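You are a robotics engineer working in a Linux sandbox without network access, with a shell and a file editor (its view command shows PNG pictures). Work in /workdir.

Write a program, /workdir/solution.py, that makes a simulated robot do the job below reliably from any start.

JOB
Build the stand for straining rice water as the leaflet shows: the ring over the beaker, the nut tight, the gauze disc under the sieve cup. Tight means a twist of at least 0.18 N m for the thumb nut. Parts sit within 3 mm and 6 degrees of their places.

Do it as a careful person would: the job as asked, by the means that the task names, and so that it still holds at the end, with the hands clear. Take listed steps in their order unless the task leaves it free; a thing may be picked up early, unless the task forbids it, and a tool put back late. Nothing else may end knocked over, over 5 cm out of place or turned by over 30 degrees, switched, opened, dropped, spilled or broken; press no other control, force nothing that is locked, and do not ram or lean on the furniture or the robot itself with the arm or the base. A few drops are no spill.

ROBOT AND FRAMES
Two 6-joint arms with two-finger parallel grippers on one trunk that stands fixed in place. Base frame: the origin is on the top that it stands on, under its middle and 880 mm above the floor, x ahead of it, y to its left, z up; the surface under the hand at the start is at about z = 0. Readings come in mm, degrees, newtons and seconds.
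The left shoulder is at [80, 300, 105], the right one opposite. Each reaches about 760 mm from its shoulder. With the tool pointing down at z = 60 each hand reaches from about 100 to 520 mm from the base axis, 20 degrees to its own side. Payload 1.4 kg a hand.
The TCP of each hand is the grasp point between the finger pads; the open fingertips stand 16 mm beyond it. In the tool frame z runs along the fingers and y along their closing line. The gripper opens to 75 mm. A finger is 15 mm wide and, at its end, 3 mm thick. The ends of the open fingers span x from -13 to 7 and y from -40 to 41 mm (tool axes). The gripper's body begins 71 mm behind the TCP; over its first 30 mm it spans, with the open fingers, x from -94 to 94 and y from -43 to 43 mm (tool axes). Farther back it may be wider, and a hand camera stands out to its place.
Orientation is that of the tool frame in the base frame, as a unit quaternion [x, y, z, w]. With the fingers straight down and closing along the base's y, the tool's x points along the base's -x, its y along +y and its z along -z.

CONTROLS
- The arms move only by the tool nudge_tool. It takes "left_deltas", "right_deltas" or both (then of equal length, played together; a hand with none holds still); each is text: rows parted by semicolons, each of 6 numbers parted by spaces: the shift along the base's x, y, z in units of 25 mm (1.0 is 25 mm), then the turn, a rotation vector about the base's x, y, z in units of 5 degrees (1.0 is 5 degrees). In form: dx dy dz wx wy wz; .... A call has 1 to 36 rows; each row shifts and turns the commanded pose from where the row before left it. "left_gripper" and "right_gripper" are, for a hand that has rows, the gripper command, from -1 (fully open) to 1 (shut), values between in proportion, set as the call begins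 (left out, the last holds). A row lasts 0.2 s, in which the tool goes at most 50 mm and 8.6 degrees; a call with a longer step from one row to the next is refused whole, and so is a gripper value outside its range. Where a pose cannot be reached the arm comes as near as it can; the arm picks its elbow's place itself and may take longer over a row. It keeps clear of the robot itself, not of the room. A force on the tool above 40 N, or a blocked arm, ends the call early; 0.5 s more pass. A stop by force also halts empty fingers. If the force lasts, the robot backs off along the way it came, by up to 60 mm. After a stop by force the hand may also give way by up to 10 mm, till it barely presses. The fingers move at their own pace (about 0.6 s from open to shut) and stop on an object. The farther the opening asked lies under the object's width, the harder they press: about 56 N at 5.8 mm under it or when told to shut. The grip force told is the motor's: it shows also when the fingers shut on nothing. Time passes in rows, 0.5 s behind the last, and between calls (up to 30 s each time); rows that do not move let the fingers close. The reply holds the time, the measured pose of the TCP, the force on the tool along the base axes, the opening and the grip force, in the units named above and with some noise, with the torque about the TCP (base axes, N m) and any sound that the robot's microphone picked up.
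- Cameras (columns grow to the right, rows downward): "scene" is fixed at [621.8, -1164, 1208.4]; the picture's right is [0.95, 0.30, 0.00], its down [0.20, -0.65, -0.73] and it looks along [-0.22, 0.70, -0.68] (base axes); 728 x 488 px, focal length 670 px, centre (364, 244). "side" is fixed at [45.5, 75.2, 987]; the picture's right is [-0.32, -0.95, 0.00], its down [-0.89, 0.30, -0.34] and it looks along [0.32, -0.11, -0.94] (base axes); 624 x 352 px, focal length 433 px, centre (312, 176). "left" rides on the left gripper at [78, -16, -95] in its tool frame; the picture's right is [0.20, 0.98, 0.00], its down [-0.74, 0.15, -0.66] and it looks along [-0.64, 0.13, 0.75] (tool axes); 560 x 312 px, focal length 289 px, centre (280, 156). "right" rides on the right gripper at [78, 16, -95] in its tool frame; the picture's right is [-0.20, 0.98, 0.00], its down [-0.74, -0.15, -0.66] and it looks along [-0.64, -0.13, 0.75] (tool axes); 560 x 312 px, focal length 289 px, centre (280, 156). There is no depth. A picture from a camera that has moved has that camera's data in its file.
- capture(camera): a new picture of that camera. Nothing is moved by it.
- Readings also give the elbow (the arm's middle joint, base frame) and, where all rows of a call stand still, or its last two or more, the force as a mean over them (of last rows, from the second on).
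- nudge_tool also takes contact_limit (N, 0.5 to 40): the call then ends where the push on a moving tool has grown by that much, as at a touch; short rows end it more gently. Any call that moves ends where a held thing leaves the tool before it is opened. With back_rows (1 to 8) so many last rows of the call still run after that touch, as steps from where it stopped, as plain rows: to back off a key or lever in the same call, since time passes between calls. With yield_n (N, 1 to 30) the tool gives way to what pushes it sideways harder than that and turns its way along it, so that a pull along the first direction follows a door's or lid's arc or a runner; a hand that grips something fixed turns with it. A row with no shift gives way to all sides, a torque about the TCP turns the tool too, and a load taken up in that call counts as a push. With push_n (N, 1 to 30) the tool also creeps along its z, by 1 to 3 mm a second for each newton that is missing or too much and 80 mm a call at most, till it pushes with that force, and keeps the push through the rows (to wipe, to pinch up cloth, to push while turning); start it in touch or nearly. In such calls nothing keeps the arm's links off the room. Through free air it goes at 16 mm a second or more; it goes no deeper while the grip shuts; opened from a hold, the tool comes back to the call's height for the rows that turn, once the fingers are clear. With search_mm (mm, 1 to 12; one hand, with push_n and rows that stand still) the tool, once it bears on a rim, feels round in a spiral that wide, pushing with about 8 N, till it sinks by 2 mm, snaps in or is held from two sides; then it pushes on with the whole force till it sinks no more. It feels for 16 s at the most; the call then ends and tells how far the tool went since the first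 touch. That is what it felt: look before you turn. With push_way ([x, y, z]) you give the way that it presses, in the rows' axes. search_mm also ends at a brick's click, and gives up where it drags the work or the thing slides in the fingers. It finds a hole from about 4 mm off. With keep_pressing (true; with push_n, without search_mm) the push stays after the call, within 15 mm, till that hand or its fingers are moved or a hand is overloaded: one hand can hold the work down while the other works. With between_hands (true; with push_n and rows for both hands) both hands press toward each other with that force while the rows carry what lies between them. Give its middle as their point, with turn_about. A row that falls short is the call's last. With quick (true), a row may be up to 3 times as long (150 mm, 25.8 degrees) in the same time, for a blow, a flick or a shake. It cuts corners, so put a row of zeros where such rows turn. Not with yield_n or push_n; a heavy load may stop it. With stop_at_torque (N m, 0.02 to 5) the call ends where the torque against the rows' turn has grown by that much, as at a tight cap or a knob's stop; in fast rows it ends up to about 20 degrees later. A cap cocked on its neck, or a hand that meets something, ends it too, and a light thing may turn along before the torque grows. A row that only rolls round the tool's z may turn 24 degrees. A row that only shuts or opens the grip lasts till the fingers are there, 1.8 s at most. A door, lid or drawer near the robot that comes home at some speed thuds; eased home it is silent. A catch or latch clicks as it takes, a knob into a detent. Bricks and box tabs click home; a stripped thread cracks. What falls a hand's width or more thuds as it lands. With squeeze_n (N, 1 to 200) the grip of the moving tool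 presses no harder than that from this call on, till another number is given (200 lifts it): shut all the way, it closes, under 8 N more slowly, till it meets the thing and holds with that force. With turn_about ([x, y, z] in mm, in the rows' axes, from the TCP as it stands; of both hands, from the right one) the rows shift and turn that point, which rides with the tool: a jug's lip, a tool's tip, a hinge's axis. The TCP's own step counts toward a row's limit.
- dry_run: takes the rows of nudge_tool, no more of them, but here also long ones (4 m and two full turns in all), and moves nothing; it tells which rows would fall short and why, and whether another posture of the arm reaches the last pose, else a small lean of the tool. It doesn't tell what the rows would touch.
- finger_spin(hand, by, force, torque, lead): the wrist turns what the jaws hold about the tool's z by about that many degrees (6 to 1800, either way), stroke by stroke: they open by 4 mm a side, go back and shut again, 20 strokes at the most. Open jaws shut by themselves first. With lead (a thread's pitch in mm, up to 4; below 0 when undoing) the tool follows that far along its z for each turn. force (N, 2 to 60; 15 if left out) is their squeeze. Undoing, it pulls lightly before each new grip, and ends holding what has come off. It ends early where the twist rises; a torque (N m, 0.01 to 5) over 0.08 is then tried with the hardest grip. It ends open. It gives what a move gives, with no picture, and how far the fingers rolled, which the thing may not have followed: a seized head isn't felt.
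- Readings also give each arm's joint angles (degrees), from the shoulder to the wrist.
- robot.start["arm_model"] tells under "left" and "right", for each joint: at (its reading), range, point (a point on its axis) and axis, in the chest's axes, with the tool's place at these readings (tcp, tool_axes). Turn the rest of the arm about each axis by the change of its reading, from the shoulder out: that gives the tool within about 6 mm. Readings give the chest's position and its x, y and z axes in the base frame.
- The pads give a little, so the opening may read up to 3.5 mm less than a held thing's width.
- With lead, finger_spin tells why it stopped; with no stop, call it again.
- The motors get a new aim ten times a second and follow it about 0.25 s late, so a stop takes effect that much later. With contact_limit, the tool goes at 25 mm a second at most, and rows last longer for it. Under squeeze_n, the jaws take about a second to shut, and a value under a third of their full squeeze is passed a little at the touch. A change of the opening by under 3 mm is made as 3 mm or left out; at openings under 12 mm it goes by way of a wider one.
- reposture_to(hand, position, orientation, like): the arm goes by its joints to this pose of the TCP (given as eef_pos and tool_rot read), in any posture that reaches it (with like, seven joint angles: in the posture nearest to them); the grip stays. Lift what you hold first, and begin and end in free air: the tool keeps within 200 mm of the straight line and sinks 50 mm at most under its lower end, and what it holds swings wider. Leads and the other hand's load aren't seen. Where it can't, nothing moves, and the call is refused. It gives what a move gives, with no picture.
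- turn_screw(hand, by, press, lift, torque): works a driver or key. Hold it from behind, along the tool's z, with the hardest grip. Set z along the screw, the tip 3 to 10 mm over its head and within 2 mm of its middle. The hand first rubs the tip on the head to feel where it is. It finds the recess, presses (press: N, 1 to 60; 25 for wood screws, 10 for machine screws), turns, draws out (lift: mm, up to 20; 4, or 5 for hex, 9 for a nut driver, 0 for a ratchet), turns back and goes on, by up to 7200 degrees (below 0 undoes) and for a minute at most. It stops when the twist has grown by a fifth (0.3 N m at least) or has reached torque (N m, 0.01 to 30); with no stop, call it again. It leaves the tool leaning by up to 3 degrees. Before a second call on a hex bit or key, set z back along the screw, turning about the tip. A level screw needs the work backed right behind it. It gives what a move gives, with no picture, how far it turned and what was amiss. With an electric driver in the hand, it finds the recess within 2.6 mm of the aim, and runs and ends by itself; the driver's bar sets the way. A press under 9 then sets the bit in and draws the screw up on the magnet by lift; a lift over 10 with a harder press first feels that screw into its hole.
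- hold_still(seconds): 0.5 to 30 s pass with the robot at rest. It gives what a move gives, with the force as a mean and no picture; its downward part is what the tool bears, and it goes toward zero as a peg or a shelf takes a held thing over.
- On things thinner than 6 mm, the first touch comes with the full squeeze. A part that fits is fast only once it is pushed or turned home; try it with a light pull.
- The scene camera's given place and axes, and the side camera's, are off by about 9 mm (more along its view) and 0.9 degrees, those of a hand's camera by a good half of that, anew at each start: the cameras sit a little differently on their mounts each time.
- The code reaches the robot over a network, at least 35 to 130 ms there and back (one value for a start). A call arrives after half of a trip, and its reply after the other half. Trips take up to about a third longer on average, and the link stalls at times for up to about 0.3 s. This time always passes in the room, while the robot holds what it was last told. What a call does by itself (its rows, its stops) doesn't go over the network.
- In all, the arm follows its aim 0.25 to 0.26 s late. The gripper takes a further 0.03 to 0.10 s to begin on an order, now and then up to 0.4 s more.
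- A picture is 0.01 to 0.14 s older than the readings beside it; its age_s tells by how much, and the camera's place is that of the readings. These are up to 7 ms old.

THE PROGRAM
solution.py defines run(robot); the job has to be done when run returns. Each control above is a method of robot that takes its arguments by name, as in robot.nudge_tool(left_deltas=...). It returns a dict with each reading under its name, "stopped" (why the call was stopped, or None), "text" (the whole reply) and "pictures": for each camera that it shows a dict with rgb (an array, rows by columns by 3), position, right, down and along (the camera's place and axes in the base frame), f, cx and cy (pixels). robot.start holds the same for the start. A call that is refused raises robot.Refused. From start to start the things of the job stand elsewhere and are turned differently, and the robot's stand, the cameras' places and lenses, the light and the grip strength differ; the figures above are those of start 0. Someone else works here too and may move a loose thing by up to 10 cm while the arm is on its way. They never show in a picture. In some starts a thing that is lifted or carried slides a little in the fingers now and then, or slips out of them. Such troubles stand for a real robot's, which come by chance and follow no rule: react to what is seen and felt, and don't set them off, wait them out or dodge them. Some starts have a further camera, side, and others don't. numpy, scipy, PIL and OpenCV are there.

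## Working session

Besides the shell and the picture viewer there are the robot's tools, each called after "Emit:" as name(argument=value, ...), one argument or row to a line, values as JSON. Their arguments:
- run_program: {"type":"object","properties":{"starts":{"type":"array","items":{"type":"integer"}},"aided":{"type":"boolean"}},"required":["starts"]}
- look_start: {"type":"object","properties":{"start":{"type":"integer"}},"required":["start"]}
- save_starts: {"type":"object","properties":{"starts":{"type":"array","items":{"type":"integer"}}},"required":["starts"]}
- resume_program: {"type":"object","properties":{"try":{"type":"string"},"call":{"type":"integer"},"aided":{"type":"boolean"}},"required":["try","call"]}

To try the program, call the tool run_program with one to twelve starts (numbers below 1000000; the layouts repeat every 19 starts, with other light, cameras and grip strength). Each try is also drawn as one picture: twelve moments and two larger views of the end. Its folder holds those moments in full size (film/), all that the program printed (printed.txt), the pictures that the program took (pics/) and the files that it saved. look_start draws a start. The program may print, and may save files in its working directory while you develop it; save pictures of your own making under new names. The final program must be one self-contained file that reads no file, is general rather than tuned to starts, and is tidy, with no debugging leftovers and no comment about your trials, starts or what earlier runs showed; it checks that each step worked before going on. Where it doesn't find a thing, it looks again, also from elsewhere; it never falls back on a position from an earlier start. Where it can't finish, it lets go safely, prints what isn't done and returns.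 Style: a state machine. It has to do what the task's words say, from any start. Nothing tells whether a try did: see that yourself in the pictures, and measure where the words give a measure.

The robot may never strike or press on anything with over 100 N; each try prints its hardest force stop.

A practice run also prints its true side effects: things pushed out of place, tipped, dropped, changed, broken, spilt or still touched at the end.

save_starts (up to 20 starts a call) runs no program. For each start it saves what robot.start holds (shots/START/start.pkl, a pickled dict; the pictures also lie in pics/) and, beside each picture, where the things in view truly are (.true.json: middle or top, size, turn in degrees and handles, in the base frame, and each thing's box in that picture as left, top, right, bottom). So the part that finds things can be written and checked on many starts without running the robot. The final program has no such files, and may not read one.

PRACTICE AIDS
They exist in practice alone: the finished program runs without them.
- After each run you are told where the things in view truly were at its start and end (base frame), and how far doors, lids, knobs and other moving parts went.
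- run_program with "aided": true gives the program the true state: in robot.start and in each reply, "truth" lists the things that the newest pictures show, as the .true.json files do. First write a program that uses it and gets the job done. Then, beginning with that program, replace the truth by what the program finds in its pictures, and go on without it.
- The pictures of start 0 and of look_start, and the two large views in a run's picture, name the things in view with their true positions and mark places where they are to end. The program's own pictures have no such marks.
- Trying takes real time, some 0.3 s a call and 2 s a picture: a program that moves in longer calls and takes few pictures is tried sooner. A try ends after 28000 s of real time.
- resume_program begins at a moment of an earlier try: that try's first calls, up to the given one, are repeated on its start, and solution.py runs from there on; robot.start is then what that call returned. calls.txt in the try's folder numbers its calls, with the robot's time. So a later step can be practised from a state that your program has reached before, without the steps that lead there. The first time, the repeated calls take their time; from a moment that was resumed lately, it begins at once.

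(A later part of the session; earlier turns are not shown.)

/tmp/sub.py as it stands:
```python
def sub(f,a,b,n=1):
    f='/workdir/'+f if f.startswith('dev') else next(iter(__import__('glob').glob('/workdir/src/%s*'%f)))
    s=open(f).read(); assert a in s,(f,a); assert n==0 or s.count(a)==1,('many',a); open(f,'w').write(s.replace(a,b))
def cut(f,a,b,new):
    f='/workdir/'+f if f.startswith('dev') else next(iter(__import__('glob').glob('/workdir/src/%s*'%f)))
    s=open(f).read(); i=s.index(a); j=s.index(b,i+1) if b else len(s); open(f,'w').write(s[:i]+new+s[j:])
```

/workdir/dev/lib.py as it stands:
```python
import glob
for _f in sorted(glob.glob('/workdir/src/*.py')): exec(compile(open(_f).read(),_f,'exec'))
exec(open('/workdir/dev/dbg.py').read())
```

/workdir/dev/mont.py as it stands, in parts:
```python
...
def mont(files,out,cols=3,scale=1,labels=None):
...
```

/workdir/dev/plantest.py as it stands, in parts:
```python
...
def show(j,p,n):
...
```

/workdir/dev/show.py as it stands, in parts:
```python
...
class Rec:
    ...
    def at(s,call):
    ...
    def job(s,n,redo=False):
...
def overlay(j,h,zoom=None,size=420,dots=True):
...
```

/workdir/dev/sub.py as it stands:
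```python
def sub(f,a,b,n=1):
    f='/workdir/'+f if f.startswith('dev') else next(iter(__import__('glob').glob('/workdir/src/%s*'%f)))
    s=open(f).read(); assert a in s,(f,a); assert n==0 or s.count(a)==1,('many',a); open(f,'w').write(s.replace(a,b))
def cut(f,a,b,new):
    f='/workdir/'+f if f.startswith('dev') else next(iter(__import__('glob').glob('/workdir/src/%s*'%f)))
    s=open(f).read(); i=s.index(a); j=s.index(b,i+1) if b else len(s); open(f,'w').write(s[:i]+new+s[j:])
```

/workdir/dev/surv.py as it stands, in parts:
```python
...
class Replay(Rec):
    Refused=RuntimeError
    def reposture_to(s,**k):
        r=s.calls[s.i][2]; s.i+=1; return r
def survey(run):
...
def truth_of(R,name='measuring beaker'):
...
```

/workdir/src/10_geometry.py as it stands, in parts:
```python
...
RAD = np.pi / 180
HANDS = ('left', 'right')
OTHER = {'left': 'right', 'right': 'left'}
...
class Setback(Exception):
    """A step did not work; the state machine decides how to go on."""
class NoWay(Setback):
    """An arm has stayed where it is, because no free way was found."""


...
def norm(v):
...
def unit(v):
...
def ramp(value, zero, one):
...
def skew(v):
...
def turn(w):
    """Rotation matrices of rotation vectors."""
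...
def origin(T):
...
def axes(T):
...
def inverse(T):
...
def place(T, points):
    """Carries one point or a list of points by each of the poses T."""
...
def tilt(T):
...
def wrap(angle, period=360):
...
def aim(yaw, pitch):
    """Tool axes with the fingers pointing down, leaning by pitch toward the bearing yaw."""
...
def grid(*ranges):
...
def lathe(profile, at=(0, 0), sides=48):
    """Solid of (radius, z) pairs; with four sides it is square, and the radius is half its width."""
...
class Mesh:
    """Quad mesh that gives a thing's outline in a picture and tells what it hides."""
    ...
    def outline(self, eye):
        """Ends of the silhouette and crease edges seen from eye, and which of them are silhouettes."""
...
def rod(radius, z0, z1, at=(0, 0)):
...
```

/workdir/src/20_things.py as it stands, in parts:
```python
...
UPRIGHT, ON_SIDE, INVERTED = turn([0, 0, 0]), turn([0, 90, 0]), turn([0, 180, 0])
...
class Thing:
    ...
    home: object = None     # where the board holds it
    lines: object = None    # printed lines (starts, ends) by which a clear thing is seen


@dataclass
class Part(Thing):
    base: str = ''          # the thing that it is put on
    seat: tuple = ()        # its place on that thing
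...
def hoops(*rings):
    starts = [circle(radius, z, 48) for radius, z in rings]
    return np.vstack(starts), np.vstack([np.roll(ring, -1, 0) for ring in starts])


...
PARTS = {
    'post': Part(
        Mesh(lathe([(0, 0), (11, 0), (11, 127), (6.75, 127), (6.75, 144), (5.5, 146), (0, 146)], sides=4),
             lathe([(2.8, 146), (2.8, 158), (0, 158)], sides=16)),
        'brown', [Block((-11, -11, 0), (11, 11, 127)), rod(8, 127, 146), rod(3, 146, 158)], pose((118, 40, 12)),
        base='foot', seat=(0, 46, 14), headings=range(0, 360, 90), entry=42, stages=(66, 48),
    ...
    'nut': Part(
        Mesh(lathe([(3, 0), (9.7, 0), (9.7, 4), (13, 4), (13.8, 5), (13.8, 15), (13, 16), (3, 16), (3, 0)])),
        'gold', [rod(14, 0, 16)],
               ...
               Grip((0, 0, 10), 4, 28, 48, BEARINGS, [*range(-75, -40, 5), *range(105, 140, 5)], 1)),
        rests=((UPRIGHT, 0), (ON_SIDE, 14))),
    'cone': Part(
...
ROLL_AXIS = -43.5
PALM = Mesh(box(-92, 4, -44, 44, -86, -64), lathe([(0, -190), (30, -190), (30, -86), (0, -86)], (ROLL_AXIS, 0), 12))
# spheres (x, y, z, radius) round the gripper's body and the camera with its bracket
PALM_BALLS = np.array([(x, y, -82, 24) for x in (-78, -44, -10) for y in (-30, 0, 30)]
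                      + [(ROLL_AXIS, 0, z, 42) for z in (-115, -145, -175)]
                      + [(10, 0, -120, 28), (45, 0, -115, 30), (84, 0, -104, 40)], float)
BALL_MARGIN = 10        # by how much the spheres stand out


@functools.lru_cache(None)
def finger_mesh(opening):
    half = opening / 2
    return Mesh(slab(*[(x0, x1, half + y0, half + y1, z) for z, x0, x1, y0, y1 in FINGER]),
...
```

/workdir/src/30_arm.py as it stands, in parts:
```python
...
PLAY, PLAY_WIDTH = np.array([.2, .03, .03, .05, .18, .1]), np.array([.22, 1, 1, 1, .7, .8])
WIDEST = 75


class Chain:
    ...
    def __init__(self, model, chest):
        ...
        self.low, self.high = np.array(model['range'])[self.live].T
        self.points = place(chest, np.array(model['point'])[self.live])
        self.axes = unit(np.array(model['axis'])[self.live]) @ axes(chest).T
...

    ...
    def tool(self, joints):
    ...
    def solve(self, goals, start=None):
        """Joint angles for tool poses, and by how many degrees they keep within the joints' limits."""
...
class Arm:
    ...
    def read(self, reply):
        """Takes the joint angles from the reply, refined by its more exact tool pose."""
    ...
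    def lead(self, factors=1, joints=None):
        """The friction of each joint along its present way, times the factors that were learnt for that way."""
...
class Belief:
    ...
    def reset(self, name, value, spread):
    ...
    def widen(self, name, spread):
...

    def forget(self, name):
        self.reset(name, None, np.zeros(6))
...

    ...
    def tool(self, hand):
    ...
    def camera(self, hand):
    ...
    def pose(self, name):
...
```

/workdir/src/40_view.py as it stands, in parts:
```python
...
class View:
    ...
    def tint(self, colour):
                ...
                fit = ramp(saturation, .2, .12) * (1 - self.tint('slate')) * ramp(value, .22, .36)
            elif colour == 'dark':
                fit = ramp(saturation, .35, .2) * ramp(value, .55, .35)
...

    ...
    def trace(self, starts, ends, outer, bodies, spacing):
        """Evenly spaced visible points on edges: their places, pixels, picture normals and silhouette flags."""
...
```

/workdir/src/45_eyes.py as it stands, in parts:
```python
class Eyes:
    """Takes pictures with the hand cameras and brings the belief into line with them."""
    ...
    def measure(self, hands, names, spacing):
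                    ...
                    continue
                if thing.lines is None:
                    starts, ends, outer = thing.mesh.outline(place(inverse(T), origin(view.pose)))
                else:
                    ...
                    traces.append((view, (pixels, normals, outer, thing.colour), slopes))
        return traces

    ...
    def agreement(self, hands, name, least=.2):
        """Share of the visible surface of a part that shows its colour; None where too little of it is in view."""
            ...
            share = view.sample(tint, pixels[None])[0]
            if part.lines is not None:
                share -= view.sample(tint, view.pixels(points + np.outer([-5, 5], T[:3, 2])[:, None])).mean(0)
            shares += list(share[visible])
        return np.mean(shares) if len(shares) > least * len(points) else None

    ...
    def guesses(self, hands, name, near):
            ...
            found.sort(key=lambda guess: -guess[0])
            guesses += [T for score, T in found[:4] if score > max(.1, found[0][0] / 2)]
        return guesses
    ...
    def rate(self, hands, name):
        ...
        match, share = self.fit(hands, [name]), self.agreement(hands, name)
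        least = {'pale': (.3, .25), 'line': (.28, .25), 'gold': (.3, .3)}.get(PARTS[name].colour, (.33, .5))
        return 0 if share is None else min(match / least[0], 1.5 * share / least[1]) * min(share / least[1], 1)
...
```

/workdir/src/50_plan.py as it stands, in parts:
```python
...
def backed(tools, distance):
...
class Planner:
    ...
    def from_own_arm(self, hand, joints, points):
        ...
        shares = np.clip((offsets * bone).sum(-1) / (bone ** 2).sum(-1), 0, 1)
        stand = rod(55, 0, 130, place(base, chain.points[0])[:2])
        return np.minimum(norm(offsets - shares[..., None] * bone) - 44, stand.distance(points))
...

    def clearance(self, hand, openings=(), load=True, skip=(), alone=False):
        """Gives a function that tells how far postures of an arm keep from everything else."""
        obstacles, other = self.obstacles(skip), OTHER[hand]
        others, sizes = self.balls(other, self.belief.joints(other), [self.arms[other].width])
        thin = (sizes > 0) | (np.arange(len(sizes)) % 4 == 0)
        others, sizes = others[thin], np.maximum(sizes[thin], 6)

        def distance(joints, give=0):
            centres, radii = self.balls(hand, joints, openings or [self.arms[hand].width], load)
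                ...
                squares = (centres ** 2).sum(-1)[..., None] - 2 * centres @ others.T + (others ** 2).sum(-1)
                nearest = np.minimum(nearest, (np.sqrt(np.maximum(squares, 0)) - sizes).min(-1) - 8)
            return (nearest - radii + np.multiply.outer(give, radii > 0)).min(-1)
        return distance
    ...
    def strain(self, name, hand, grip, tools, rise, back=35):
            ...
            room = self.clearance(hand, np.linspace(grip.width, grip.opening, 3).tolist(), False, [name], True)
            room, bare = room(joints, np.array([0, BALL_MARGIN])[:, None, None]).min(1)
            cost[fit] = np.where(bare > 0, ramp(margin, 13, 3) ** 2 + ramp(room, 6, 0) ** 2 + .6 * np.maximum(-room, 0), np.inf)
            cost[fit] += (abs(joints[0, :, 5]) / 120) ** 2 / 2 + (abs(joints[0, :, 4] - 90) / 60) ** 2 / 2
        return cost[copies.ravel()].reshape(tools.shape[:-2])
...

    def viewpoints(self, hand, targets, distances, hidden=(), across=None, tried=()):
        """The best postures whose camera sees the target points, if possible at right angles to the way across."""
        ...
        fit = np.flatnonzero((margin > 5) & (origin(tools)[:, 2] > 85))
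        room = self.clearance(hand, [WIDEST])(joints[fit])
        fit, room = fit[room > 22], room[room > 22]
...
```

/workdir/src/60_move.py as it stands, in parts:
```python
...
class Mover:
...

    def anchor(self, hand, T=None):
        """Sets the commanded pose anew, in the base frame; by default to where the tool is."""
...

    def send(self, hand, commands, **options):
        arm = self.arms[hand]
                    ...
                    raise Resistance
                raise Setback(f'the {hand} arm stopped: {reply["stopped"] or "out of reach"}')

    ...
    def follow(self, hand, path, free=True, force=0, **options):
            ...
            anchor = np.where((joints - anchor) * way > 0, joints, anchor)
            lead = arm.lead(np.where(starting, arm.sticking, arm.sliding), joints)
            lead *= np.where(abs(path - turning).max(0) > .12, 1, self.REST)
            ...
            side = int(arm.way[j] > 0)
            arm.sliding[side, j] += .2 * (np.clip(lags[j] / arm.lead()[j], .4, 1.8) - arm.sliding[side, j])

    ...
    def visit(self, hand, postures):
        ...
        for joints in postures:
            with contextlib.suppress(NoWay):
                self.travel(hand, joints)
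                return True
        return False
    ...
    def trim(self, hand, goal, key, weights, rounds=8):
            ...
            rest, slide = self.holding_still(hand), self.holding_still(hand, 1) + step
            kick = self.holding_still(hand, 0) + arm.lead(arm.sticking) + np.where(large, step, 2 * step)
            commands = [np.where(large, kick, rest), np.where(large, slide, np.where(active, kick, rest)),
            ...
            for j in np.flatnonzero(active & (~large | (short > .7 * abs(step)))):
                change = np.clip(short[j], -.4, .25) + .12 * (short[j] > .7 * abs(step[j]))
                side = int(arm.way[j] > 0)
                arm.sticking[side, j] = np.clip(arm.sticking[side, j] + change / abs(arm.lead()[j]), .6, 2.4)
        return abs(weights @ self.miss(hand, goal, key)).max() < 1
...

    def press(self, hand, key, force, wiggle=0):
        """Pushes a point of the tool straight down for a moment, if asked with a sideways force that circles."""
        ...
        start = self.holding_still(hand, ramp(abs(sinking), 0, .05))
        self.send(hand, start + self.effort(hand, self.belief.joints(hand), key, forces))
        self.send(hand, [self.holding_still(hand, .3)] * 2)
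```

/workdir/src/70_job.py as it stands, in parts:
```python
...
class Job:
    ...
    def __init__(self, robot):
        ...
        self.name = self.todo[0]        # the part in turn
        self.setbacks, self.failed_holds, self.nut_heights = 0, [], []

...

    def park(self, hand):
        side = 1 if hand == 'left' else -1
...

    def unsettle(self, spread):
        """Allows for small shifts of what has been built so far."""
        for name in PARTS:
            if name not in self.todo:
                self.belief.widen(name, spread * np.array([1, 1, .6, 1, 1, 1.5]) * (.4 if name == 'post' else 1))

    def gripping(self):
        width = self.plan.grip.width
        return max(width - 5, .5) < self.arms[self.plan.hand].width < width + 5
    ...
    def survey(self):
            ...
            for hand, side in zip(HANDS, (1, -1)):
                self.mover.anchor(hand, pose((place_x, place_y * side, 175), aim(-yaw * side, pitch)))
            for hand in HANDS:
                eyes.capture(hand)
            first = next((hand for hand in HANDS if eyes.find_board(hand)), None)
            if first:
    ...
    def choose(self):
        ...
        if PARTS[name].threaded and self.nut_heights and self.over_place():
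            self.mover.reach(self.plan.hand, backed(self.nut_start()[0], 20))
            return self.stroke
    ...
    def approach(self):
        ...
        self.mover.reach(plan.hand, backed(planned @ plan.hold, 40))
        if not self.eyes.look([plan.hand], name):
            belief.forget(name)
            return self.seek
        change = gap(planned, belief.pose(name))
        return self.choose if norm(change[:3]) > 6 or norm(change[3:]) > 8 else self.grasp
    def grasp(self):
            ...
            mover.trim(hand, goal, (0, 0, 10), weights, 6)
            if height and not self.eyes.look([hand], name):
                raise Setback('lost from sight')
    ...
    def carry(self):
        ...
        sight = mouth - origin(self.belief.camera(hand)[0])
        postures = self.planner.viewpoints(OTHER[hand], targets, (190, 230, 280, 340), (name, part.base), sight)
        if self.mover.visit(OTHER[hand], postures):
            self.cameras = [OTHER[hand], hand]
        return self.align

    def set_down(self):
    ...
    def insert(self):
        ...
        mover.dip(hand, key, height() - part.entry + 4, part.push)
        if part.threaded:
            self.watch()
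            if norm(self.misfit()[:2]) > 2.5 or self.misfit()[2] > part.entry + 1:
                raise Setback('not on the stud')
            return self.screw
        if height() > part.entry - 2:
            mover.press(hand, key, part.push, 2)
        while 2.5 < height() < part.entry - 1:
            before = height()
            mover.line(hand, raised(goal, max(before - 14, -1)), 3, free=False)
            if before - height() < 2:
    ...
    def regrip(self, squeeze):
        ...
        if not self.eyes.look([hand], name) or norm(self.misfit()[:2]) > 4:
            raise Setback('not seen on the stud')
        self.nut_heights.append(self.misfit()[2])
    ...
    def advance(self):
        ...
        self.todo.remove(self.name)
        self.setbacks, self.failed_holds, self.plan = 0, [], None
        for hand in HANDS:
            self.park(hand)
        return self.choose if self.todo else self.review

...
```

```bash
cd /workdir && cat > /tmp/q.py <<'EOF'
exec(open('dev/lib.py').read())
import glob,re
for f in sorted(glob.glob('runs/0*/calls.pkl')):
    try: c=pickle.load(open(f,'rb'))[0]
    except Exception as e: continue
    if not isinstance(c[0],tuple) or len(c[0])<3 or 'arm_model' not in c[0][2]: continue
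    class R: start=c[0][2]
    j=None; seen=0
    for i,x in enumerate(c):
        if isinstance(x[2],dict) and 'would meet' in x[2].get('text','') and seen<3:
            if j is None: j=Job(R); j.belief.reset('base',pose(),np.ones(6))
            seen+=1; j.mover.read(x[2]); line=[l for l in x[2]['text'].splitlines() if 'would meet' in l][0]; h=line.split()[0]
            a,ra=j.planner.balls(h,j.arms[h].reading,[j.arms[h].width]); b,rb=j.planner.balls(OTHER[h],j.arms[OTHER[h]].reading,[75])
            D=norm(a[:,None]-b)-ra[:,None]-rb; k=np.unravel_index(D.argmin(),D.shape)
            own=j.planner.from_own_arm(h,j.arms[h].reading,a[10:])-ra[10:]
            print(f[5:-10],i,h,re.findall('would meet ([^;]*; short by [0-9.]*)',line)[0],j.arms[h].reading.round(),'| other %.0f r%d r%d'%(D.min(),ra[k[0]],rb[k[1]]),'| own %.0f r%d'%(own.min(),ra[10+own.argmin()]))
EOF
python3 /tmp/q.py; python3 dev/show.py 020_start15 56l 61r 66l 69l
```

```text
013_start25 182 left the other arm; short by 1.0 [ 47.  22.  66.  71. 127.  59.] | other 8 r44 r24 | own 181 r42
019_start1 72 right the robot's body; short by 9.0 [ 68. -35. 132.  61.  87. -12.] | other 329 r24 r0 | own -10 r40
019_start1 75 left the robot's body; short by 18.0 [ 13. -19. 134.  87.  60. -78.] | other 410 r24 r0 | own 3 r0
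019_start1 104 right the robot's body; short by 7.0 [ 68. -35. 132.  61.  87. -12.] | other 327 r24 r0 | own -10 r40
019_start2 491 right the robot's body; short by 5.0 [ 22. -44. 132.  67.  81. -21.] | other 403 r0 r0 | own -13 r40
019_start2 493 right the robot's body; short by 8.0 [ 23. -43. 132.  66.  81. -21.] | other 401 r0 r0 | own -13 r40
019_start2 495 right the robot's body; short by 7.0 [ 24. -43. 133.  65.  81. -21.] | other 398 r0 r0 | own -12 r40
019_start5 47 left the robot's body; short by 4.0 [ 13. -38. 134.  63.  76. -27.] | other 401 r0 r0 | own -8 r40
019_start5 49 left the robot's body; short by 5.0 [ 14. -38. 135.  62.  76. -27.] | other 398 r0 r0 | own -7 r40
019_start5 51 left the robot's body; short by 5.0 [ 14. -38. 135.  62.  76. -27.] | other 398 r0 r0 | own -7 r40
020_start15 71 left the robot's body; short by 4.0 [ 63. -43. 142.  67. 115.  70.] | other 368 r44 r0 | own 6 r0
020_start15 73 left the robot's body; short by 4.0 [ 64. -43. 143.  66. 115.  69.] | other 369 r44 r0 | own 6 r0
020_start15 75 left the robot's body; short by 5.0 [ 67. -43. 143.  67. 117.  68.] | other 368 r44 r0 | own 5 r0
020_start18 51 right the other arm; short by 12.0 [ 45.  25.  77.  53. 114.  38.] | other 29 r44 r24 | own 199 r42
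020_start4 64 left the robot's body; short by 5.0 [112. -15. 141.  52. 120. -58.] | other 296 r0 r48 | own 65 r0
```

View /workdir/v/a.png

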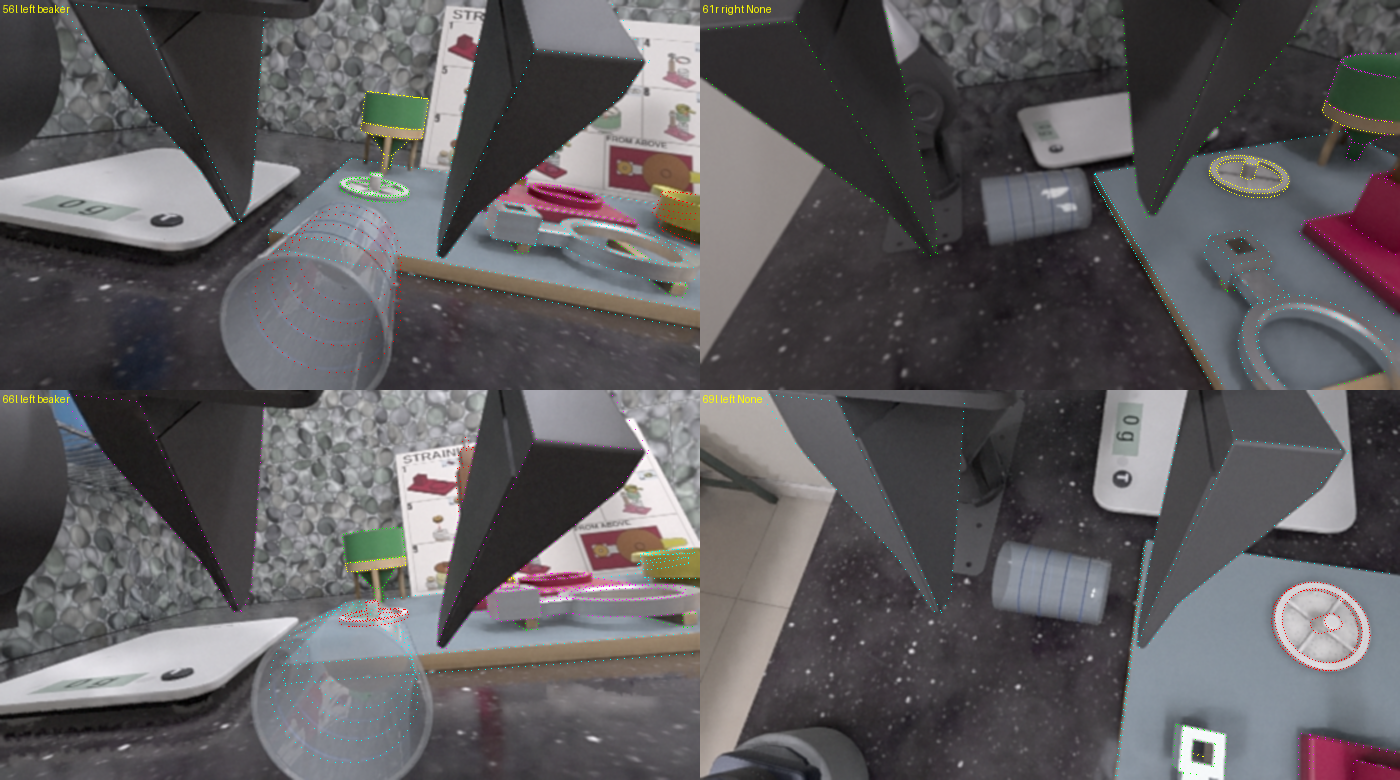

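```bash
cd /workdir && cat > /tmp/e.py <<'EOF'
exec(open('/workdir/dev/sub.py').read())
# A anchor
cut('60',"    def anchor(self","    def send(",'''    def command(self, hand, T):
        """Sets the commanded pose anew, in the base frame."""
        arm = self.arms[hand]
        self.read(self.robot.reposture_to(hand=hand, position=origin(T).tolist(), like=arm.posture,
                                          orientation=Rotation.from_matrix(axes(T)).as_quat().tolist()))
        arm.command, arm.rows_sent = arm.chain.solve(T, arm.reading)[0], 0

    def anchor(self, hand):
        """Takes up the command again from where the tool is, after the robot has changed it."""
        arm = self.arms[hand]
        arm.command = arm.reading.copy()
        with contextlib.suppress(self.robot.Refused):
            self.command(hand, arm.pose)
        arm.way = np.sign(arm.command - arm.reading)

    def refresh(self, hand):
        """Gives the command anew as a pose, so that the errors of many rows don't add up."""
        if self.arms[hand].rows_sent > 10:
            with contextlib.suppress(self.robot.Refused):
                self.command(hand, self.arms[hand].chain.tool(self.holding_still(hand)))

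''')
sub('70',"self.mover.anchor(hand, pose((place_x","self.mover.command(hand, pose((place_x")
sub('60',"raise Setback(f'the {hand} arm stopped: {reply[\"stopped\"] or \"out of reach\"}')","""if reply['stopped']:
                    raise Setback(reply['stopped'])
                raise NoWay(f'the {hand} arm fell short')""")
sub('10','"""An arm has stayed where it is, because no free way was found."""','"""An arm has not got to its goal, for want of a free way."""')
sub('60',"""        self.send(hand, start + self.effort(hand, self.belief.joints(hand), key, forces))
""","""        with contextlib.suppress(NoWay):
            self.send(hand, start + self.effort(hand, self.belief.joints(hand), key, forces))
""")
sub('60',"""    def press(self, hand""",'''    def feel_in(self, hand, radius):
        """Lets the robot feel for a hole under what the hand holds."""
        self.read(self.robot.nudge_tool(**{hand + '_deltas': '0 0 0 0 0 0; 0 0 0 0 0 0'}, push_n=6,
                                        push_way=[0, 0, -1], search_mm=radius))
        self.anchor(hand)

    def press(self, hand''')
# B palm
cut('20',"# spheres (x, y, z, radius)","\n\n@functools",'''# spheres (x, y, z, radius) round the gripper's body and the camera with its bracket
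PALM_BALLS = np.vstack([grid(np.linspace(-86, -2, 7), np.linspace(-38, 38, 6), [-72], [10]),
                        grid((-80, -8), (-30, 0, 30), [-88], [16]), grid([ROLL_AXIS], [0], (-115, -145, -175), [42]),
                        [(10, 0, -120, 28), (45, 0, -115, 30), (84, 0, -104, 40)]])
SPARE = .2      # share of their radii that the spheres can do without at a pinch
''')
sub('50',"def distance(joints, give=0):","def distance(joints, scale=1):")
sub('50',"return (nearest - radii + np.multiply.outer(give, radii > 0)).min(-1)","return (nearest - np.multiply.outer(scale, radii)).min(-1)")
sub('50',"np.array([0, BALL_MARGIN])[:, None, None]","np.array([1, 1 - SPARE])[:, None, None]")
sub('50',"""            cost[fit] = np.where(bare > 0, ramp(margin, 13, 3) ** 2 + ramp(room, 6, 0) ** 2 + .6 * np.maximum(-room, 0), np.inf)
""","""            cost[fit] = np.where(bare > 0, ramp(margin, 13, 3) ** 2 + np.maximum(1 - room / 6, 0) ** 2, np.inf)
""")
# C other arm, own body
sub('50',"stand = rod(55, 0, 130,","stand = rod(68, 0, 130,")
sub('30',"""        self.points = place(chest""","""        self.high[2] = min(self.high[2], MOST_FOLDED)
        self.points = place(chest""")
sub('30',"WIDEST = 75\n","WIDEST = 75\nMOST_FOLDED = 132       # with the elbow bent farther, the hand would meet its own arm\n")
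sub('50','''    def clearance(self, hand, openings=(), load=True, skip=(), alone=False):
        """Gives a function that tells how far postures of an arm keep from everything else."""
        obstacles, other = self.obstacles(skip), OTHER[hand]
        others, sizes = self.balls(other, self.belief.joints(other), [self.arms[other].width])
        thin = (sizes > 0) | (np.arange(len(sizes)) % 4 == 0)
        others, sizes = others[thin], np.maximum(sizes[thin], 6)
''','''    def clearance(self, hand, openings=(), load=True, skip=(), alone=False, later=()):
        """Gives a function that tells how far postures of an arm keep from everything else.

        Later lists postures that the other arm is to take.
        """
        obstacles, other = self.obstacles(skip), OTHER[hand]
        others, sizes = self.balls(other, np.array([self.belief.joints(other), *later]), [self.arms[other].width])
        thin = (sizes > 10) | (np.arange(len(sizes)) % 4 == 0)
        others, sizes = np.vstack(others[:, thin]), np.tile(np.maximum(sizes[thin], 6), len(others))
''')
sub('50',"- sizes).min(-1) - 8)","- sizes).min(-1) - 15)")
sub('50',"hidden=(), across=None, tried=()):","hidden=(), across=None, tried=(), later=()):")
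sub('50',"self.clearance(hand, [WIDEST])(joints[fit])","self.clearance(hand, [WIDEST], later=later)(joints[fit])")
sub('70',"""        postures = self.planner.viewpoints(OTHER[hand], targets, (190, 230, 280, 340), (name, part.base), sight)
""","""        pressing = self.planner.solve(hand, self.tool_for(raised(goal, -12)))[0]
        postures = self.planner.viewpoints(OTHER[hand], targets, (190, 230, 280, 340), (name, part.base), sight,
                                           self.eyepoints, [pressing])
""")
sub('70',"""            self.cameras = [OTHER[hand], hand]
""","""            self.cameras = [OTHER[hand], hand]
            self.eyepoints.append(origin(self.belief.camera(OTHER[hand])[0]))
""")
sub('70',"self.setbacks, self.failed_holds, self.nut_heights = 0, [], []","self.setbacks, self.failed_holds, self.eyepoints, self.nut_heights = 0, [], [], []")
# D parking
cut('70',"    def park(self","    def unsettle(",'''    def park(self, *hands):
        """Draws hands back to their sides; one that finds no way is tried again after the other."""
        for hand in hands * 2:
            side = 1 if hand == 'left' else -1
            joints = self.arms[hand].chain.solve(pose((230, 300 * side, 200), aim(-20 * side, 20)))[0]
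            if abs(joints - self.belief.joints(hand)).max() > 5:
                self.mover.visit(hand, [joints])

''')
sub('70',"""        self.setbacks, self.failed_holds, self.plan = 0, [], None
        for hand in HANDS:
            self.park(hand)
""","""        self.setbacks, self.failed_holds, self.eyepoints, self.plan = 0, [], [], None
        self.park(*HANDS)
""")
sub('70',"""        for hand in HANDS:
            self.park(hand)
        return self.report""","""        self.park(*HANDS)
        return self.report""")
# E sway
sub('30',"""    def forget(self, name):""",'''    def sway(self, names, pivot, spread):
        """Allows for parts to have turned together about a point."""
        modes = np.zeros((self.size, 3))
        for name in names:
            modes[self.slots[name]] = np.vstack([-skew(origin(self.values[name]) - pivot) * RAD, np.eye(3)])
        self.covariance += modes @ modes.T * spread ** 2

    def forget(self, name):''')
cut('70',"    def unsettle(","    def gripping(",'''    def unsettle(self, spread):
        """Allows for small shifts of what has been built so far, and for the post's play in its socket."""
        built = [name for name in PARTS if name not in self.todo]
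        for name in built:
            self.belief.widen(name, spread * np.array([1, 1, .6, 1, 1, 1.5]) * (.4 if name == 'post' else 1))
        self.belief.sway([name for name in built if name != 'beaker'], place(self.seat('post'), 20 * Z), spread)

''')
# F, G nut
cut('70',"        if part.threaded:\n            self.watch()","        if height() > part.entry - 2:",'''        if part.threaded:
            self.watch()
            if self.misfit()[2] > part.entry - 3.5:
                mover.feel_in(hand, 4)
                self.unsettle(.5)
                self.watch()
            if norm(self.misfit()[:2]) > 2.5 or self.misfit()[2] > part.entry - 3.5:
                raise Setback('not on the stud')
            return self.screw
''')
sub('70',"backed(self.nut_start()[0], 20))","backed(self.nut_start()[0], 6))")
sub('70',"""            raise Setback('not seen on the stud')""","""            belief.forget(name)
            raise Setback('not seen on the stud')""")
# J friction
sub('60',"np.where(starting, arm.sticking, arm.sliding), joints)","arm.sliding * np.where(starting, arm.sticking, 1), joints)")
sub('60',"+= .2 * (np.clip(lags[j] / arm.lead()[j], .4, 1.8)","+= .3 * (np.clip(lags[j] / arm.lead()[j], .4, 2.2)")
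sub('60',"arm.lead(arm.sticking)","arm.lead(arm.sliding * arm.sticking)")
sub('60',"""+ .12 * (short[j] > .7 * abs(step[j]))""","""+ .2 * (short[j] > .7 * abs(step[j]))""")
sub('60',"""                arm.sticking[side, j] = np.clip(arm.sticking[side, j] + change / abs(arm.lead()[j]), .6, 2.4)""",
"""                change /= abs(arm.lead(arm.sliding)[j])
                arm.sticking[side, j] = np.clip(arm.sticking[side, j] + change, .8, 2.4)""")
# H beaker outline
cut('45',"                if thing.lines is None:\n                    starts","        return traces",'''                eye = place(inverse(T), origin(view.pose))
                edges = [(*thing.mesh.outline(eye), thing.colour if thing.lines is None else 'clear')]
                if thing.lines is not None:
                    starts, ends = thing.lines[:, thing.facing(eye)]
                    edges.append((starts, ends, np.zeros(len(starts), bool), thing.colour))
                span = thing.mesh.radius * view.focal / norm(thing.mesh.centre - eye)
                for starts, ends, outer, colour in edges:
                    step = spacing * np.clip(span / 50, .5, 1.5) * (1.5 if colour == 'clear' else 1)
                    points, pixels, normals, outer = view.trace(place(T, starts), place(T, ends), outer, bodies, step)
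                    if len(points):
                        slopes = view.slopes(points, normals) @ (body - camera)
                        traces.append((view, (pixels, normals, outer, colour), slopes))
''')
sub('20',"""    lines: object = None    # printed lines (starts, ends) by which a clear thing is seen
""","""    lines: object = None    # printed lines (starts, ends) by which a clear thing is seen

    def facing(self, eye):
        \"\"\"Which of the printed lines are seen squarely enough to show.\"\"\"
        return abs(unit(eye - self.lines[0])[:, 2]) < .85
""")
sub('20',"return np.vstack(starts), np.vstack([np.roll(ring, -1, 0) for ring in starts])","return np.array([np.vstack(starts), np.vstack([np.roll(ring, -1, 0) for ring in starts])])")
sub('45',"""            if part.lines is not None:
                share -=""","""            if part.lines is not None:
                visible &= part.facing(place(inverse(T), origin(view.pose)))
                share -=""")
sub('40',"""            elif colour == 'dark':""","""            elif colour == 'clear':
                fit = np.full_like(value, .6)
            elif colour == 'dark':""")
sub('70',"""        if not self.eyes.look([plan.hand], name):
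            belief.forget(name)
            return self.seek
""","""        if self.eyes.look([plan.hand], name) is False:
            belief.forget(name)
            return self.seek
        if len(PARTS[name].rests) > 1:
            self.eyes.search([plan.hand], name, origin(belief.pose(name)), [belief.pose(name)])
""")
sub('70',"if height and not self.eyes.look([hand], name):","if height and self.eyes.look([hand], name) is False:")
EOF
python3 /tmp/e.py; python3 build.py; cat dev/show.py dev/beak.py
```

```text
2133 lines
"""show.py RUN [redo] [zoom=name] CALL...: overlays of the looks that ended at these calls; redo runs the look anew with the present code"""
import sys,os
exec(open('/workdir/dev/lib.py').read())
from PIL import Image
def find(run):
    return run if os.path.isdir(run) else sorted((glob.glob('/workdir/runs/%s'%run) or glob.glob('/workdir/runs/*%s*'%run)))[-1]
class Rec:
    def __init__(s,run):
        s.run=find(run); s.calls,s.snaps=pickle.load(open(s.run+'/calls.pkl','rb')); s.start=s.calls[0][2]
        s.pics=sorted([f for f in glob.glob(s.run+'/pics/*.png') if '/000_' not in f],key=lambda f:int(os.path.basename(f).split('_')[0]))
    def capture(s,camera):
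        r=dict(s.calls[s.i][2]); r['pictures']={camera:dict(r['pictures'][camera],rgb=np.array(Image.open(s.pics[s.k]).convert('RGB')))}; s.i+=1; s.k+=1
        return r
    def at(s,call):
        return min(s.snaps,key=lambda n:abs(n['call']+len(n['hands'])-1-call))
    def job(s,n,redo=False):
        j=Job(s); s.i,s.k=n['call'],n['shot']
        for h in HANDS: vars(j.arms[h]).update(n['arms'][h])
        vars(j.eyes).update({k:__import__('copy').deepcopy(v) for k,v in n['eyes'].items()}); j.belief.holders=dict(n['holders']); j.belief.seen_at=dict(n['seen_at']); j.belief.restore(n['saved'])
        if redo: j.out=j.eyes.look(n['hands'],n['focus'],*n['args'][0],**n['args'][1])
        else:
            for h in n['hands']: j.eyes.capture(h)
            j.belief.restore(n.get('after',n['saved']))
        return j
def overlay(j,h,zoom=None,size=420,dots=True):
    names=[n for n in THINGS if n in j.belief]+list(HANDS); v=j.eyes.views[h]
    pts=[t[1][0] for t in j.eyes.measure([h],names,4 if zoom is None else 3)] if dots else []
    if zoom is None: return paint(v,pts,1.25)
    v.pose=j.belief.camera(h)[0]; px=v.pixels(place(j.belief.pose(zoom),THINGS[zoom].mesh.corners)); px=np.clip(px,0,v.size)
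    c=(px.min(0)+px.max(0))/2; r=max(np.ptp(px,axis=0).max()/2+14,36); k=size/(2*r)
    im=cv2.warpAffine((255*(np.clip(v.raw,0,255)/255)**.75).astype(np.uint8),np.array([[k,0,-(c[0]-r)*k],[0,k,-(c[1]-r)*k]]),(size,size),flags=cv2.INTER_CUBIC)
    cols=((0,255,255),(255,0,255),(255,255,0),(0,255,0),(255,0,0))
    for i,uv in enumerate(pts):
        for x,y in ((uv-c+r)*k).astype(int):
            if 0<=x<size-1 and 0<=y<size-1: im[y:y+2,x:x+2]=cols[i%5]
    return np.ascontiguousarray(im[::-1,::-1])
if __name__=='__main__':
    A=sys.argv[1:]; R=Rec(A[0]); zoom=next((a[5:] for a in A if a.startswith('zoom=')),None); ims,labs=[],[]
    for c in [a for a in A[1:] if a.rstrip('lr').isdigit()]:
        n=R.at(int(c.rstrip('lr'))); j=R.job(n,'redo' in A)
        for h in n['hands']:
            if c[-1] in 'lr' and c[-1]!=h[0]: continue
            ims.append(overlay(j,h,zoom,dots='plain' not in A)); labs.append('%s %s %s'%(c,h,n['focus']))
    mont(ims,'/workdir/v/a.png',min(len(ims),4 if zoom else 2),1,labs)
exec(open('/workdir/dev/surv.py').read())
import time
old=Eyes.rate
def rate(s,hands,name):
    if name!='beaker': return old(s,hands,name)
    m=s.fit(hands,[name]); a=s.agreement(hands,name); T=s.belief.pose(name); TR.append((m,a or 0,place(T,(0,0,42.5)),tilt(T))); return 0
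def test(j,hands,c,label):
    TR.clear(); Eyes.rate=rate; t=time.time(); j.eyes.search(hands,'beaker'); t=time.time()-t
    good=[x for x in TR if norm(x[2]-c)<3.5]; bad=[x for x in TR if norm(x[2]-c)>=3.5]
    j.belief.reset('beaker',pose(c-42.5*Z),[1,1,.4,.4,.4,8]); TR.clear(); rate(j.eyes,hands,'beaker'); Eyes.rate=old
    f=lambda L:'%.2f/%.2f'%max((x[:2] for x in L),key=lambda x:x[1]) if L else '   -     '
    if TR[0][1] or bad: print(label,'true',f(TR),'found',f(good),'false',f(bad),'%.1fs'%t)
TR=[]
for r in sys.argv[1:]:
    R,j=survey(r); c=truth_of(R); sv=j.belief.save()
    for hs in (HANDS,['left'],['right']): j.belief.restore(sv); test(j,hs,c,r+' survey '+hs[0][0]+str(len(hs)))
    for n in R.snaps[:26:2]:
        t=n['truth'].get('measuring beaker')
        if t['tilt']>3: continue
        c=np.array(t['centre'])-np.array(n['truth']['strainer parts board']['centre'])*[1,1,0]
        if n['holders'].get('beaker') or c[2]>60: continue
        test(R.job(n),n['hands'],c,r+' %d'%n['call'])
```

```bash
cd /workdir && cat > dev/srch.py <<'EOF'
"""srch.py PART RUN CALL...: all trials of a search (0 = survey)"""
exec(open('/workdir/dev/surv.py').read())
TN={'post':'square post','cone':'filter cone','lid':'sieve lid','nut':'thumb nut','disc':'gauze disc','ring':'ring arm','cup':'sieve cup','beaker':'measuring beaker'}
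def trials(j,hands,name,c,top=5,**k):
    TR=[]; old,oldfit=Eyes.rate,Eyes.fit; M=[0]
    def fit(s,*a,**k): M[0]=oldfit(s,*a,**k); return M[0]
    def rate(s,h,n):
        r=old(s,h,n); T=s.belief.pose(n); TR.append((r,M[0],s.agreement(h,n) or 0,norm(place(T,PARTS[n].mesh.centre[2]*Z)-c),tilt(T),np.degrees(np.arctan2(T[1,2],T[0,2])))); return r
    Eyes.rate,Eyes.fit=rate,fit; j.eyes.search(hands,name,**k); Eyes.rate,Eyes.fit=old,oldfit
    out=[]
    for x in sorted(TR,reverse=True):
        if not any(abs(x[3]-y[3])<1.5 and abs(x[4]-y[4])<10 and (x[4]<10 or abs(wrap(x[5]-y[5]))<15) for y in out): out.append(x)
    return ' | '.join('%.2f (%.2f %.2f) e%.0f t%.0f'%x[:5]+(' a%.0f'%x[5] if x[4]>10 else '') for x in out[:top])
if __name__=='__main__':
    name=sys.argv[1]
    for a in sys.argv[2:]:
        if not a.isdigit(): run=a; R=Rec(run); continue
        if a=='0': R0,j=survey(run); hands=HANDS; c=truth_of(R0,TN[name])
        else:
            n=R.at(int(a)); j=R.job(n); hands=n['hands']; c=np.array(n['truth'][TN[name]]['centre'])-np.array(n['truth']['strainer parts board']['centre'])*[1,1,0]
        print(run,a,trials(j,hands,name,c,3))
EOF
sed -i 's/def reposture_to(s,\*\*k):/def reposture_to(s,**k):/' dev/surv.py
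(python3 dev/srch.py beaker 020_start15 0 6 56 61 66 69 020_start4 0 6 58 019_start0 0 019_start1 0 019_start2 0 019_start5 0 020_start1 0 > /tmp/p1 2>&1 & python3 dev/srch.py nut 020_start18 0 10 14 103 108 > /tmp/p2 2>&1;  python3 dev/srch.py beaker 020_start18 0 120 125 >> /tmp/p2 2>&1; wait); cat /tmp/p1 /tmp/p2
```

```text
020_start15 0 0.02 (0.09 0.03) e237 t88 a27 | 0.01 (0.07 0.02) e190 t88 a-123 | 0.01 (0.07 0.02) e188 t88 a58
020_start15 6 1.48 (0.41 0.41) e1 t88 a180 | 1.28 (0.36 0.37) e5 t88 a2 | 0.70 (0.20 0.51) e45 t88 a-168
020_start15 56 0.04 (0.14 0.04) e63 t10 a-149 | 0.01 (0.10 0.02) e63 t0 | 0.01 (0.08 0.02) e91 t88 a-72
020_start15 61 1.13 (0.32 0.33) e2 t88 a178 | 0.89 (0.25 0.31) e5 t88 a-2 | 0.01 (0.08 0.02) e16 t0
020_start15 66 
020_start15 69 1.63 (0.46 0.44) e1 t88 a179 | 0.97 (0.28 0.24) e5 t88 a0 | 0.02 (0.08 0.03) e8 t88 a-58
020_start4 0 0.06 (0.17 0.05) e22 t88 a10 | 0.06 (0.14 0.05) e18 t88 a-167 | 0.00 (0.10 0.01) e197 t88 a0
020_start4 6 1.59 (0.45 0.42) e2 t88 a-177 | 1.14 (0.32 0.36) e5 t88 a5 | 0.00 (0.08 0.01) e32 t0
020_start4 58 1.08 (0.30 0.25) e1 t88 a-177 | 0.55 (0.16 0.25) e42 t88 a-143 | 0.44 (0.14 0.22) e40 t88 a38
019_start0 0 1.23 (0.34 0.45) e0 t0 | 0.20 (0.14 0.10) e16 t88 a132 | 0.08 (0.12 0.06) e18 t0
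019_start1 0 0.99 (0.28 0.38) e0 t0 | 0.15 (0.11 0.10) e16 t88 a70 | 0.15 (0.13 0.08) e22 t88 a-43
019_start2 0 1.67 (0.47 0.54) e0 t0 | 0.27 (0.17 0.11) e25 t0 | 0.12 (0.16 0.07) e18 t88 a117
019_start5 0 1.50 (0.42 0.79) e0 t0 | 0.44 (0.17 0.18) e46 t92 a136 | 0.38 (0.16 0.16) e12 t0
020_start1 0 0.99 (0.28 0.38) e0 t0 | 0.19 (0.13 0.10) e23 t88 a-19 | 0.17 (0.13 0.09) e22 t88 a-43
020_start18 0 1.45 (0.44 0.71) e15 t0 | 1.38 (0.41 0.70) e3 t90 a-33 | 1.27 (0.38 0.49) e12 t17 a6
020_start18 10 1.91 (0.57 0.93) e6 t90 a15 | 1.54 (0.46 0.91) e11 t0 | 1.54 (0.46 0.93) e4 t90 a95
020_start18 14 1.46 (0.44 0.86) e12 t0 | 1.44 (0.43 0.87) e6 t90 a26 | 1.35 (0.41 0.79) e15 t17 a3
020_start18 103 1.15 (0.34 0.87) e7 t16 a-14 | 0.99 (0.30 0.95) e10 t0 | 0.97 (0.29 0.91) e3 t90 a-72
020_start18 108 1.08 (0.33 0.92) e5 t90 a114 | 0.96 (0.29 0.83) e9 t14 a13 | 0.84 (0.25 0.94) e18 t0
020_start18 0 1.54 (0.43 0.51) e1 t0 | 0.49 (0.21 0.16) e49 t14 a77 | 0.37 (0.19 0.13) e17 t13 a174
020_start18 120 1.43 (0.40 0.45) e1 t0 | 0.51 (0.18 0.20) e19 t88 a-127 | 0.43 (0.20 0.15) e31 t78 a49
020_start18 125 1.59 (0.44 0.49) e1 t0 | 0.36 (0.18 0.15) e50 t100 a-120 | 0.30 (0.16 0.13) e16 t88 a60
```

```bash
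cd /workdir && python3 - <<'EOF'
exec(open('/workdir/dev/sub.py').read())
sub('45',"'line': (.28, .25)","'line': (.245, .25)")
exec(open('/workdir/dev/surv.py').read())
R=Rec('020_start18'); ims=[];labs=[]
for c in (10,103,108):
    for a in (16,196):
        j=R.job(R.at(c)); h=R.at(c)['hands']; Rm=turn(a*Z)@ON_SIDE
        j.belief.reset('nut',pose(np.array([161,-11,13.8])-Rm@[0,0,8],Rm),[1.5,1.5,.4,.4,.4,5]); r=j.eyes.rate(h,'nut'); T=j.belief.pose('nut')
        print(c,a,'%.2f'%r,place(T,[0,0,8]).round(1),np.degrees(np.arctan2(T[1,2],T[0,2])).round())
        if c!=103: ims.append(overlay(j,h[0],'nut',330)); labs.append('%d %d'%(c,a))
for c in (10,103,108,156):
    j=R.job(R.at(c)); j.belief.reset('nut',pose((161,-11,6) if c<150 else (184,-5,0)),np.ones(6)); ims.append(overlay(j,'right','nut',330,False)); labs.append(str(c))
mont(ims,'/workdir/v/a.png',4,1,labs)
EOF
```

```text
10 16 0.89 [160.9 -10.1  13.8] 18.0
10 196 0.83 [160.  -10.9  13.7] -163.0
103 16 1.50 [161.3 -11.   14. ] 15.0
103 196 1.46 [164.   -9.6  14.2] -165.0
108 16 1.47 [161.1 -11.   13.9] 15.0
108 196 1.53 [163.7  -9.7  14.2] -165.0
```

View /workdir/v/a.png

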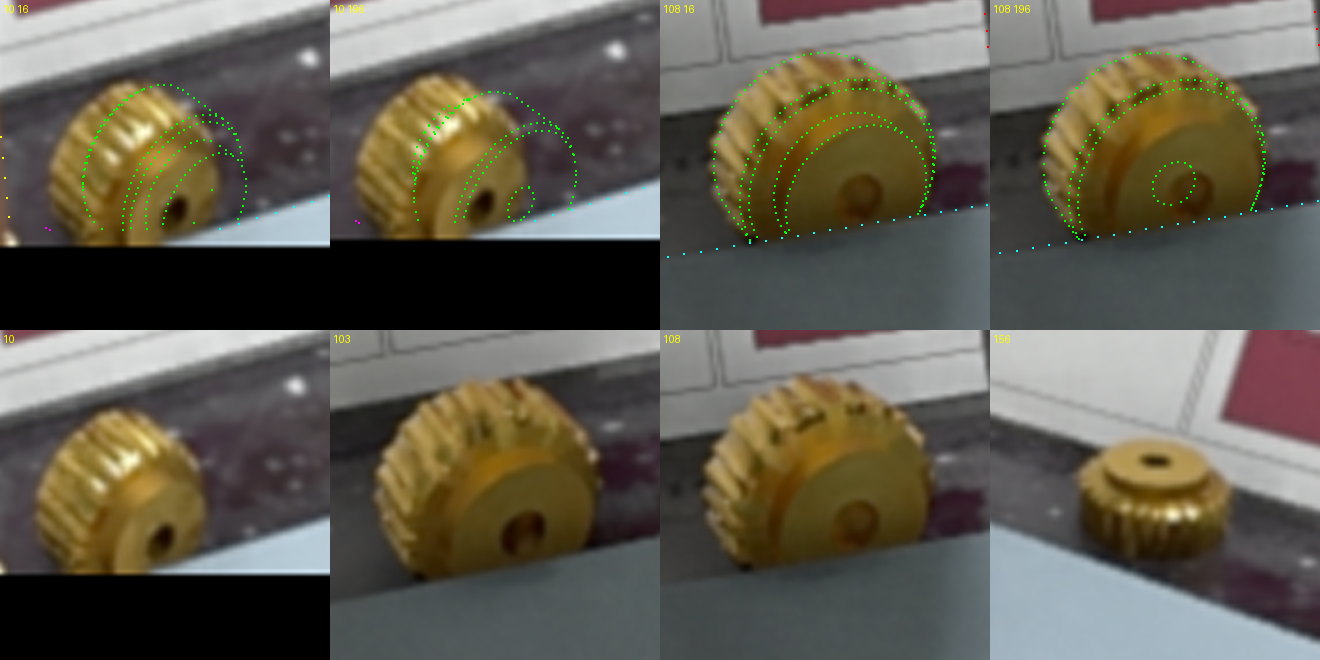

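```bash
cd /workdir && python3 - <<'EOF'
exec(open('/workdir/dev/sub.py').read())
sub('20',"Mesh(lathe([(3, 0), (9.7, 0), (9.7, 4), (13, 4), (13.8, 5), (13.8, 15), (13, 16), (3, 16), (3, 0)])),",
 "Mesh(lathe([(2.9, 8), (2.9, 0), (9.7, 0), (9.7, 4), (12.6, 4), (13.8, 5.6), (13.8, 14.4), (12.6, 16),\n                    (2.9, 16), (2.9, 8)])),")
sub('20',"rests=((UPRIGHT, 0), (ON_SIDE, 14))),","rests=((UPRIGHT, 0), (ON_SIDE, 13.8), (INVERTED, 16))),")
sub('45',"found[:4] if score","found[:4 if part.mesh.radius > 30 else 24] if score")
EOF
(python3 dev/srch.py nut 020_start18 0 14 103 108 120 156 > /tmp/p2 2>&1 & python3 dev/srch.py nut 020_start1 0 207 213 019_start0 0 020_start4 0 020_start15 0 019_start2 0 019_start5 0 >/tmp/p1 2>&1; wait); cat /tmp/p2 /tmp/p1; python3 dev/show.py 020_start1 redo zoom=nut 207 213 225 254 264
```

```text
020_start18 0 1.74 (0.52 0.61) e4 t90 a-179 | 1.64 (0.49 0.65) e1 t104 a-1 | 1.55 (0.46 0.61) e3 t76 a166
020_start18 14 1.83 (0.55 0.90) e7 t90 a-180 | 1.76 (0.53 0.92) e8 t90 a-163 | 1.70 (0.51 0.81) e5 t71 a152
020_start18 103 1.61 (0.48 0.94) e4 t90 a16 | 1.50 (0.45 0.93) e5 t90 a-162 | 1.50 (0.45 0.94) e0 t90 a14
020_start18 108 1.52 (0.46 0.95) e4 t90 a-166 | 1.46 (0.44 0.95) e2 t80 a-168 | 1.45 (0.43 0.91) e2 t70 a-176
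020_start18 120 
020_start18 156 1.85 (0.55 0.92) e0 t180 a58 | 1.59 (0.48 0.84) e6 t0 | 1.57 (0.47 0.72) e14 t90 a-108
020_start1 0 1.86 (0.56 0.77) e1 t0 | 1.74 (0.52 0.78) e3 t4 | 1.61 (0.48 0.78) e10 t90 a164
020_start1 207 1.86 (0.56 0.92) e4 t1 | 1.59 (0.48 0.96) e1 t0 | 1.20 (0.36 0.84) e14 t107 a40
020_start1 213 1.71 (0.51 0.90) e4 t1 | 1.51 (0.45 0.94) e1 t0 | 1.20 (0.36 0.90) e19 t77 a-145
019_start0 0 1.53 (0.46 0.70) e1 t6 | 1.37 (0.41 0.54) e5 t71 a-151 | 1.26 (0.38 0.66) e8 t90 a157
020_start4 0 1.77 (0.53 0.73) e1 t0 | 1.71 (0.51 0.80) e3 t11 a-17 | 1.64 (0.49 0.63) e8 t90 a-123
020_start15 0 1.65 (0.50 0.68) e0 t0 | 1.37 (0.41 0.71) e3 t180 a163 | 1.12 (0.34 0.56) e7 t90 a-121
019_start2 0 2.06 (0.62 0.94) e22 t0 | 1.85 (0.55 0.79) e4 t5 | 1.76 (0.53 0.85) e15 t90 a151
019_start5 0 1.85 (0.55 0.73) e1 t0 | 1.46 (0.44 0.69) e5 t180 a100 | 1.40 (0.42 0.59) e7 t90 a102
```

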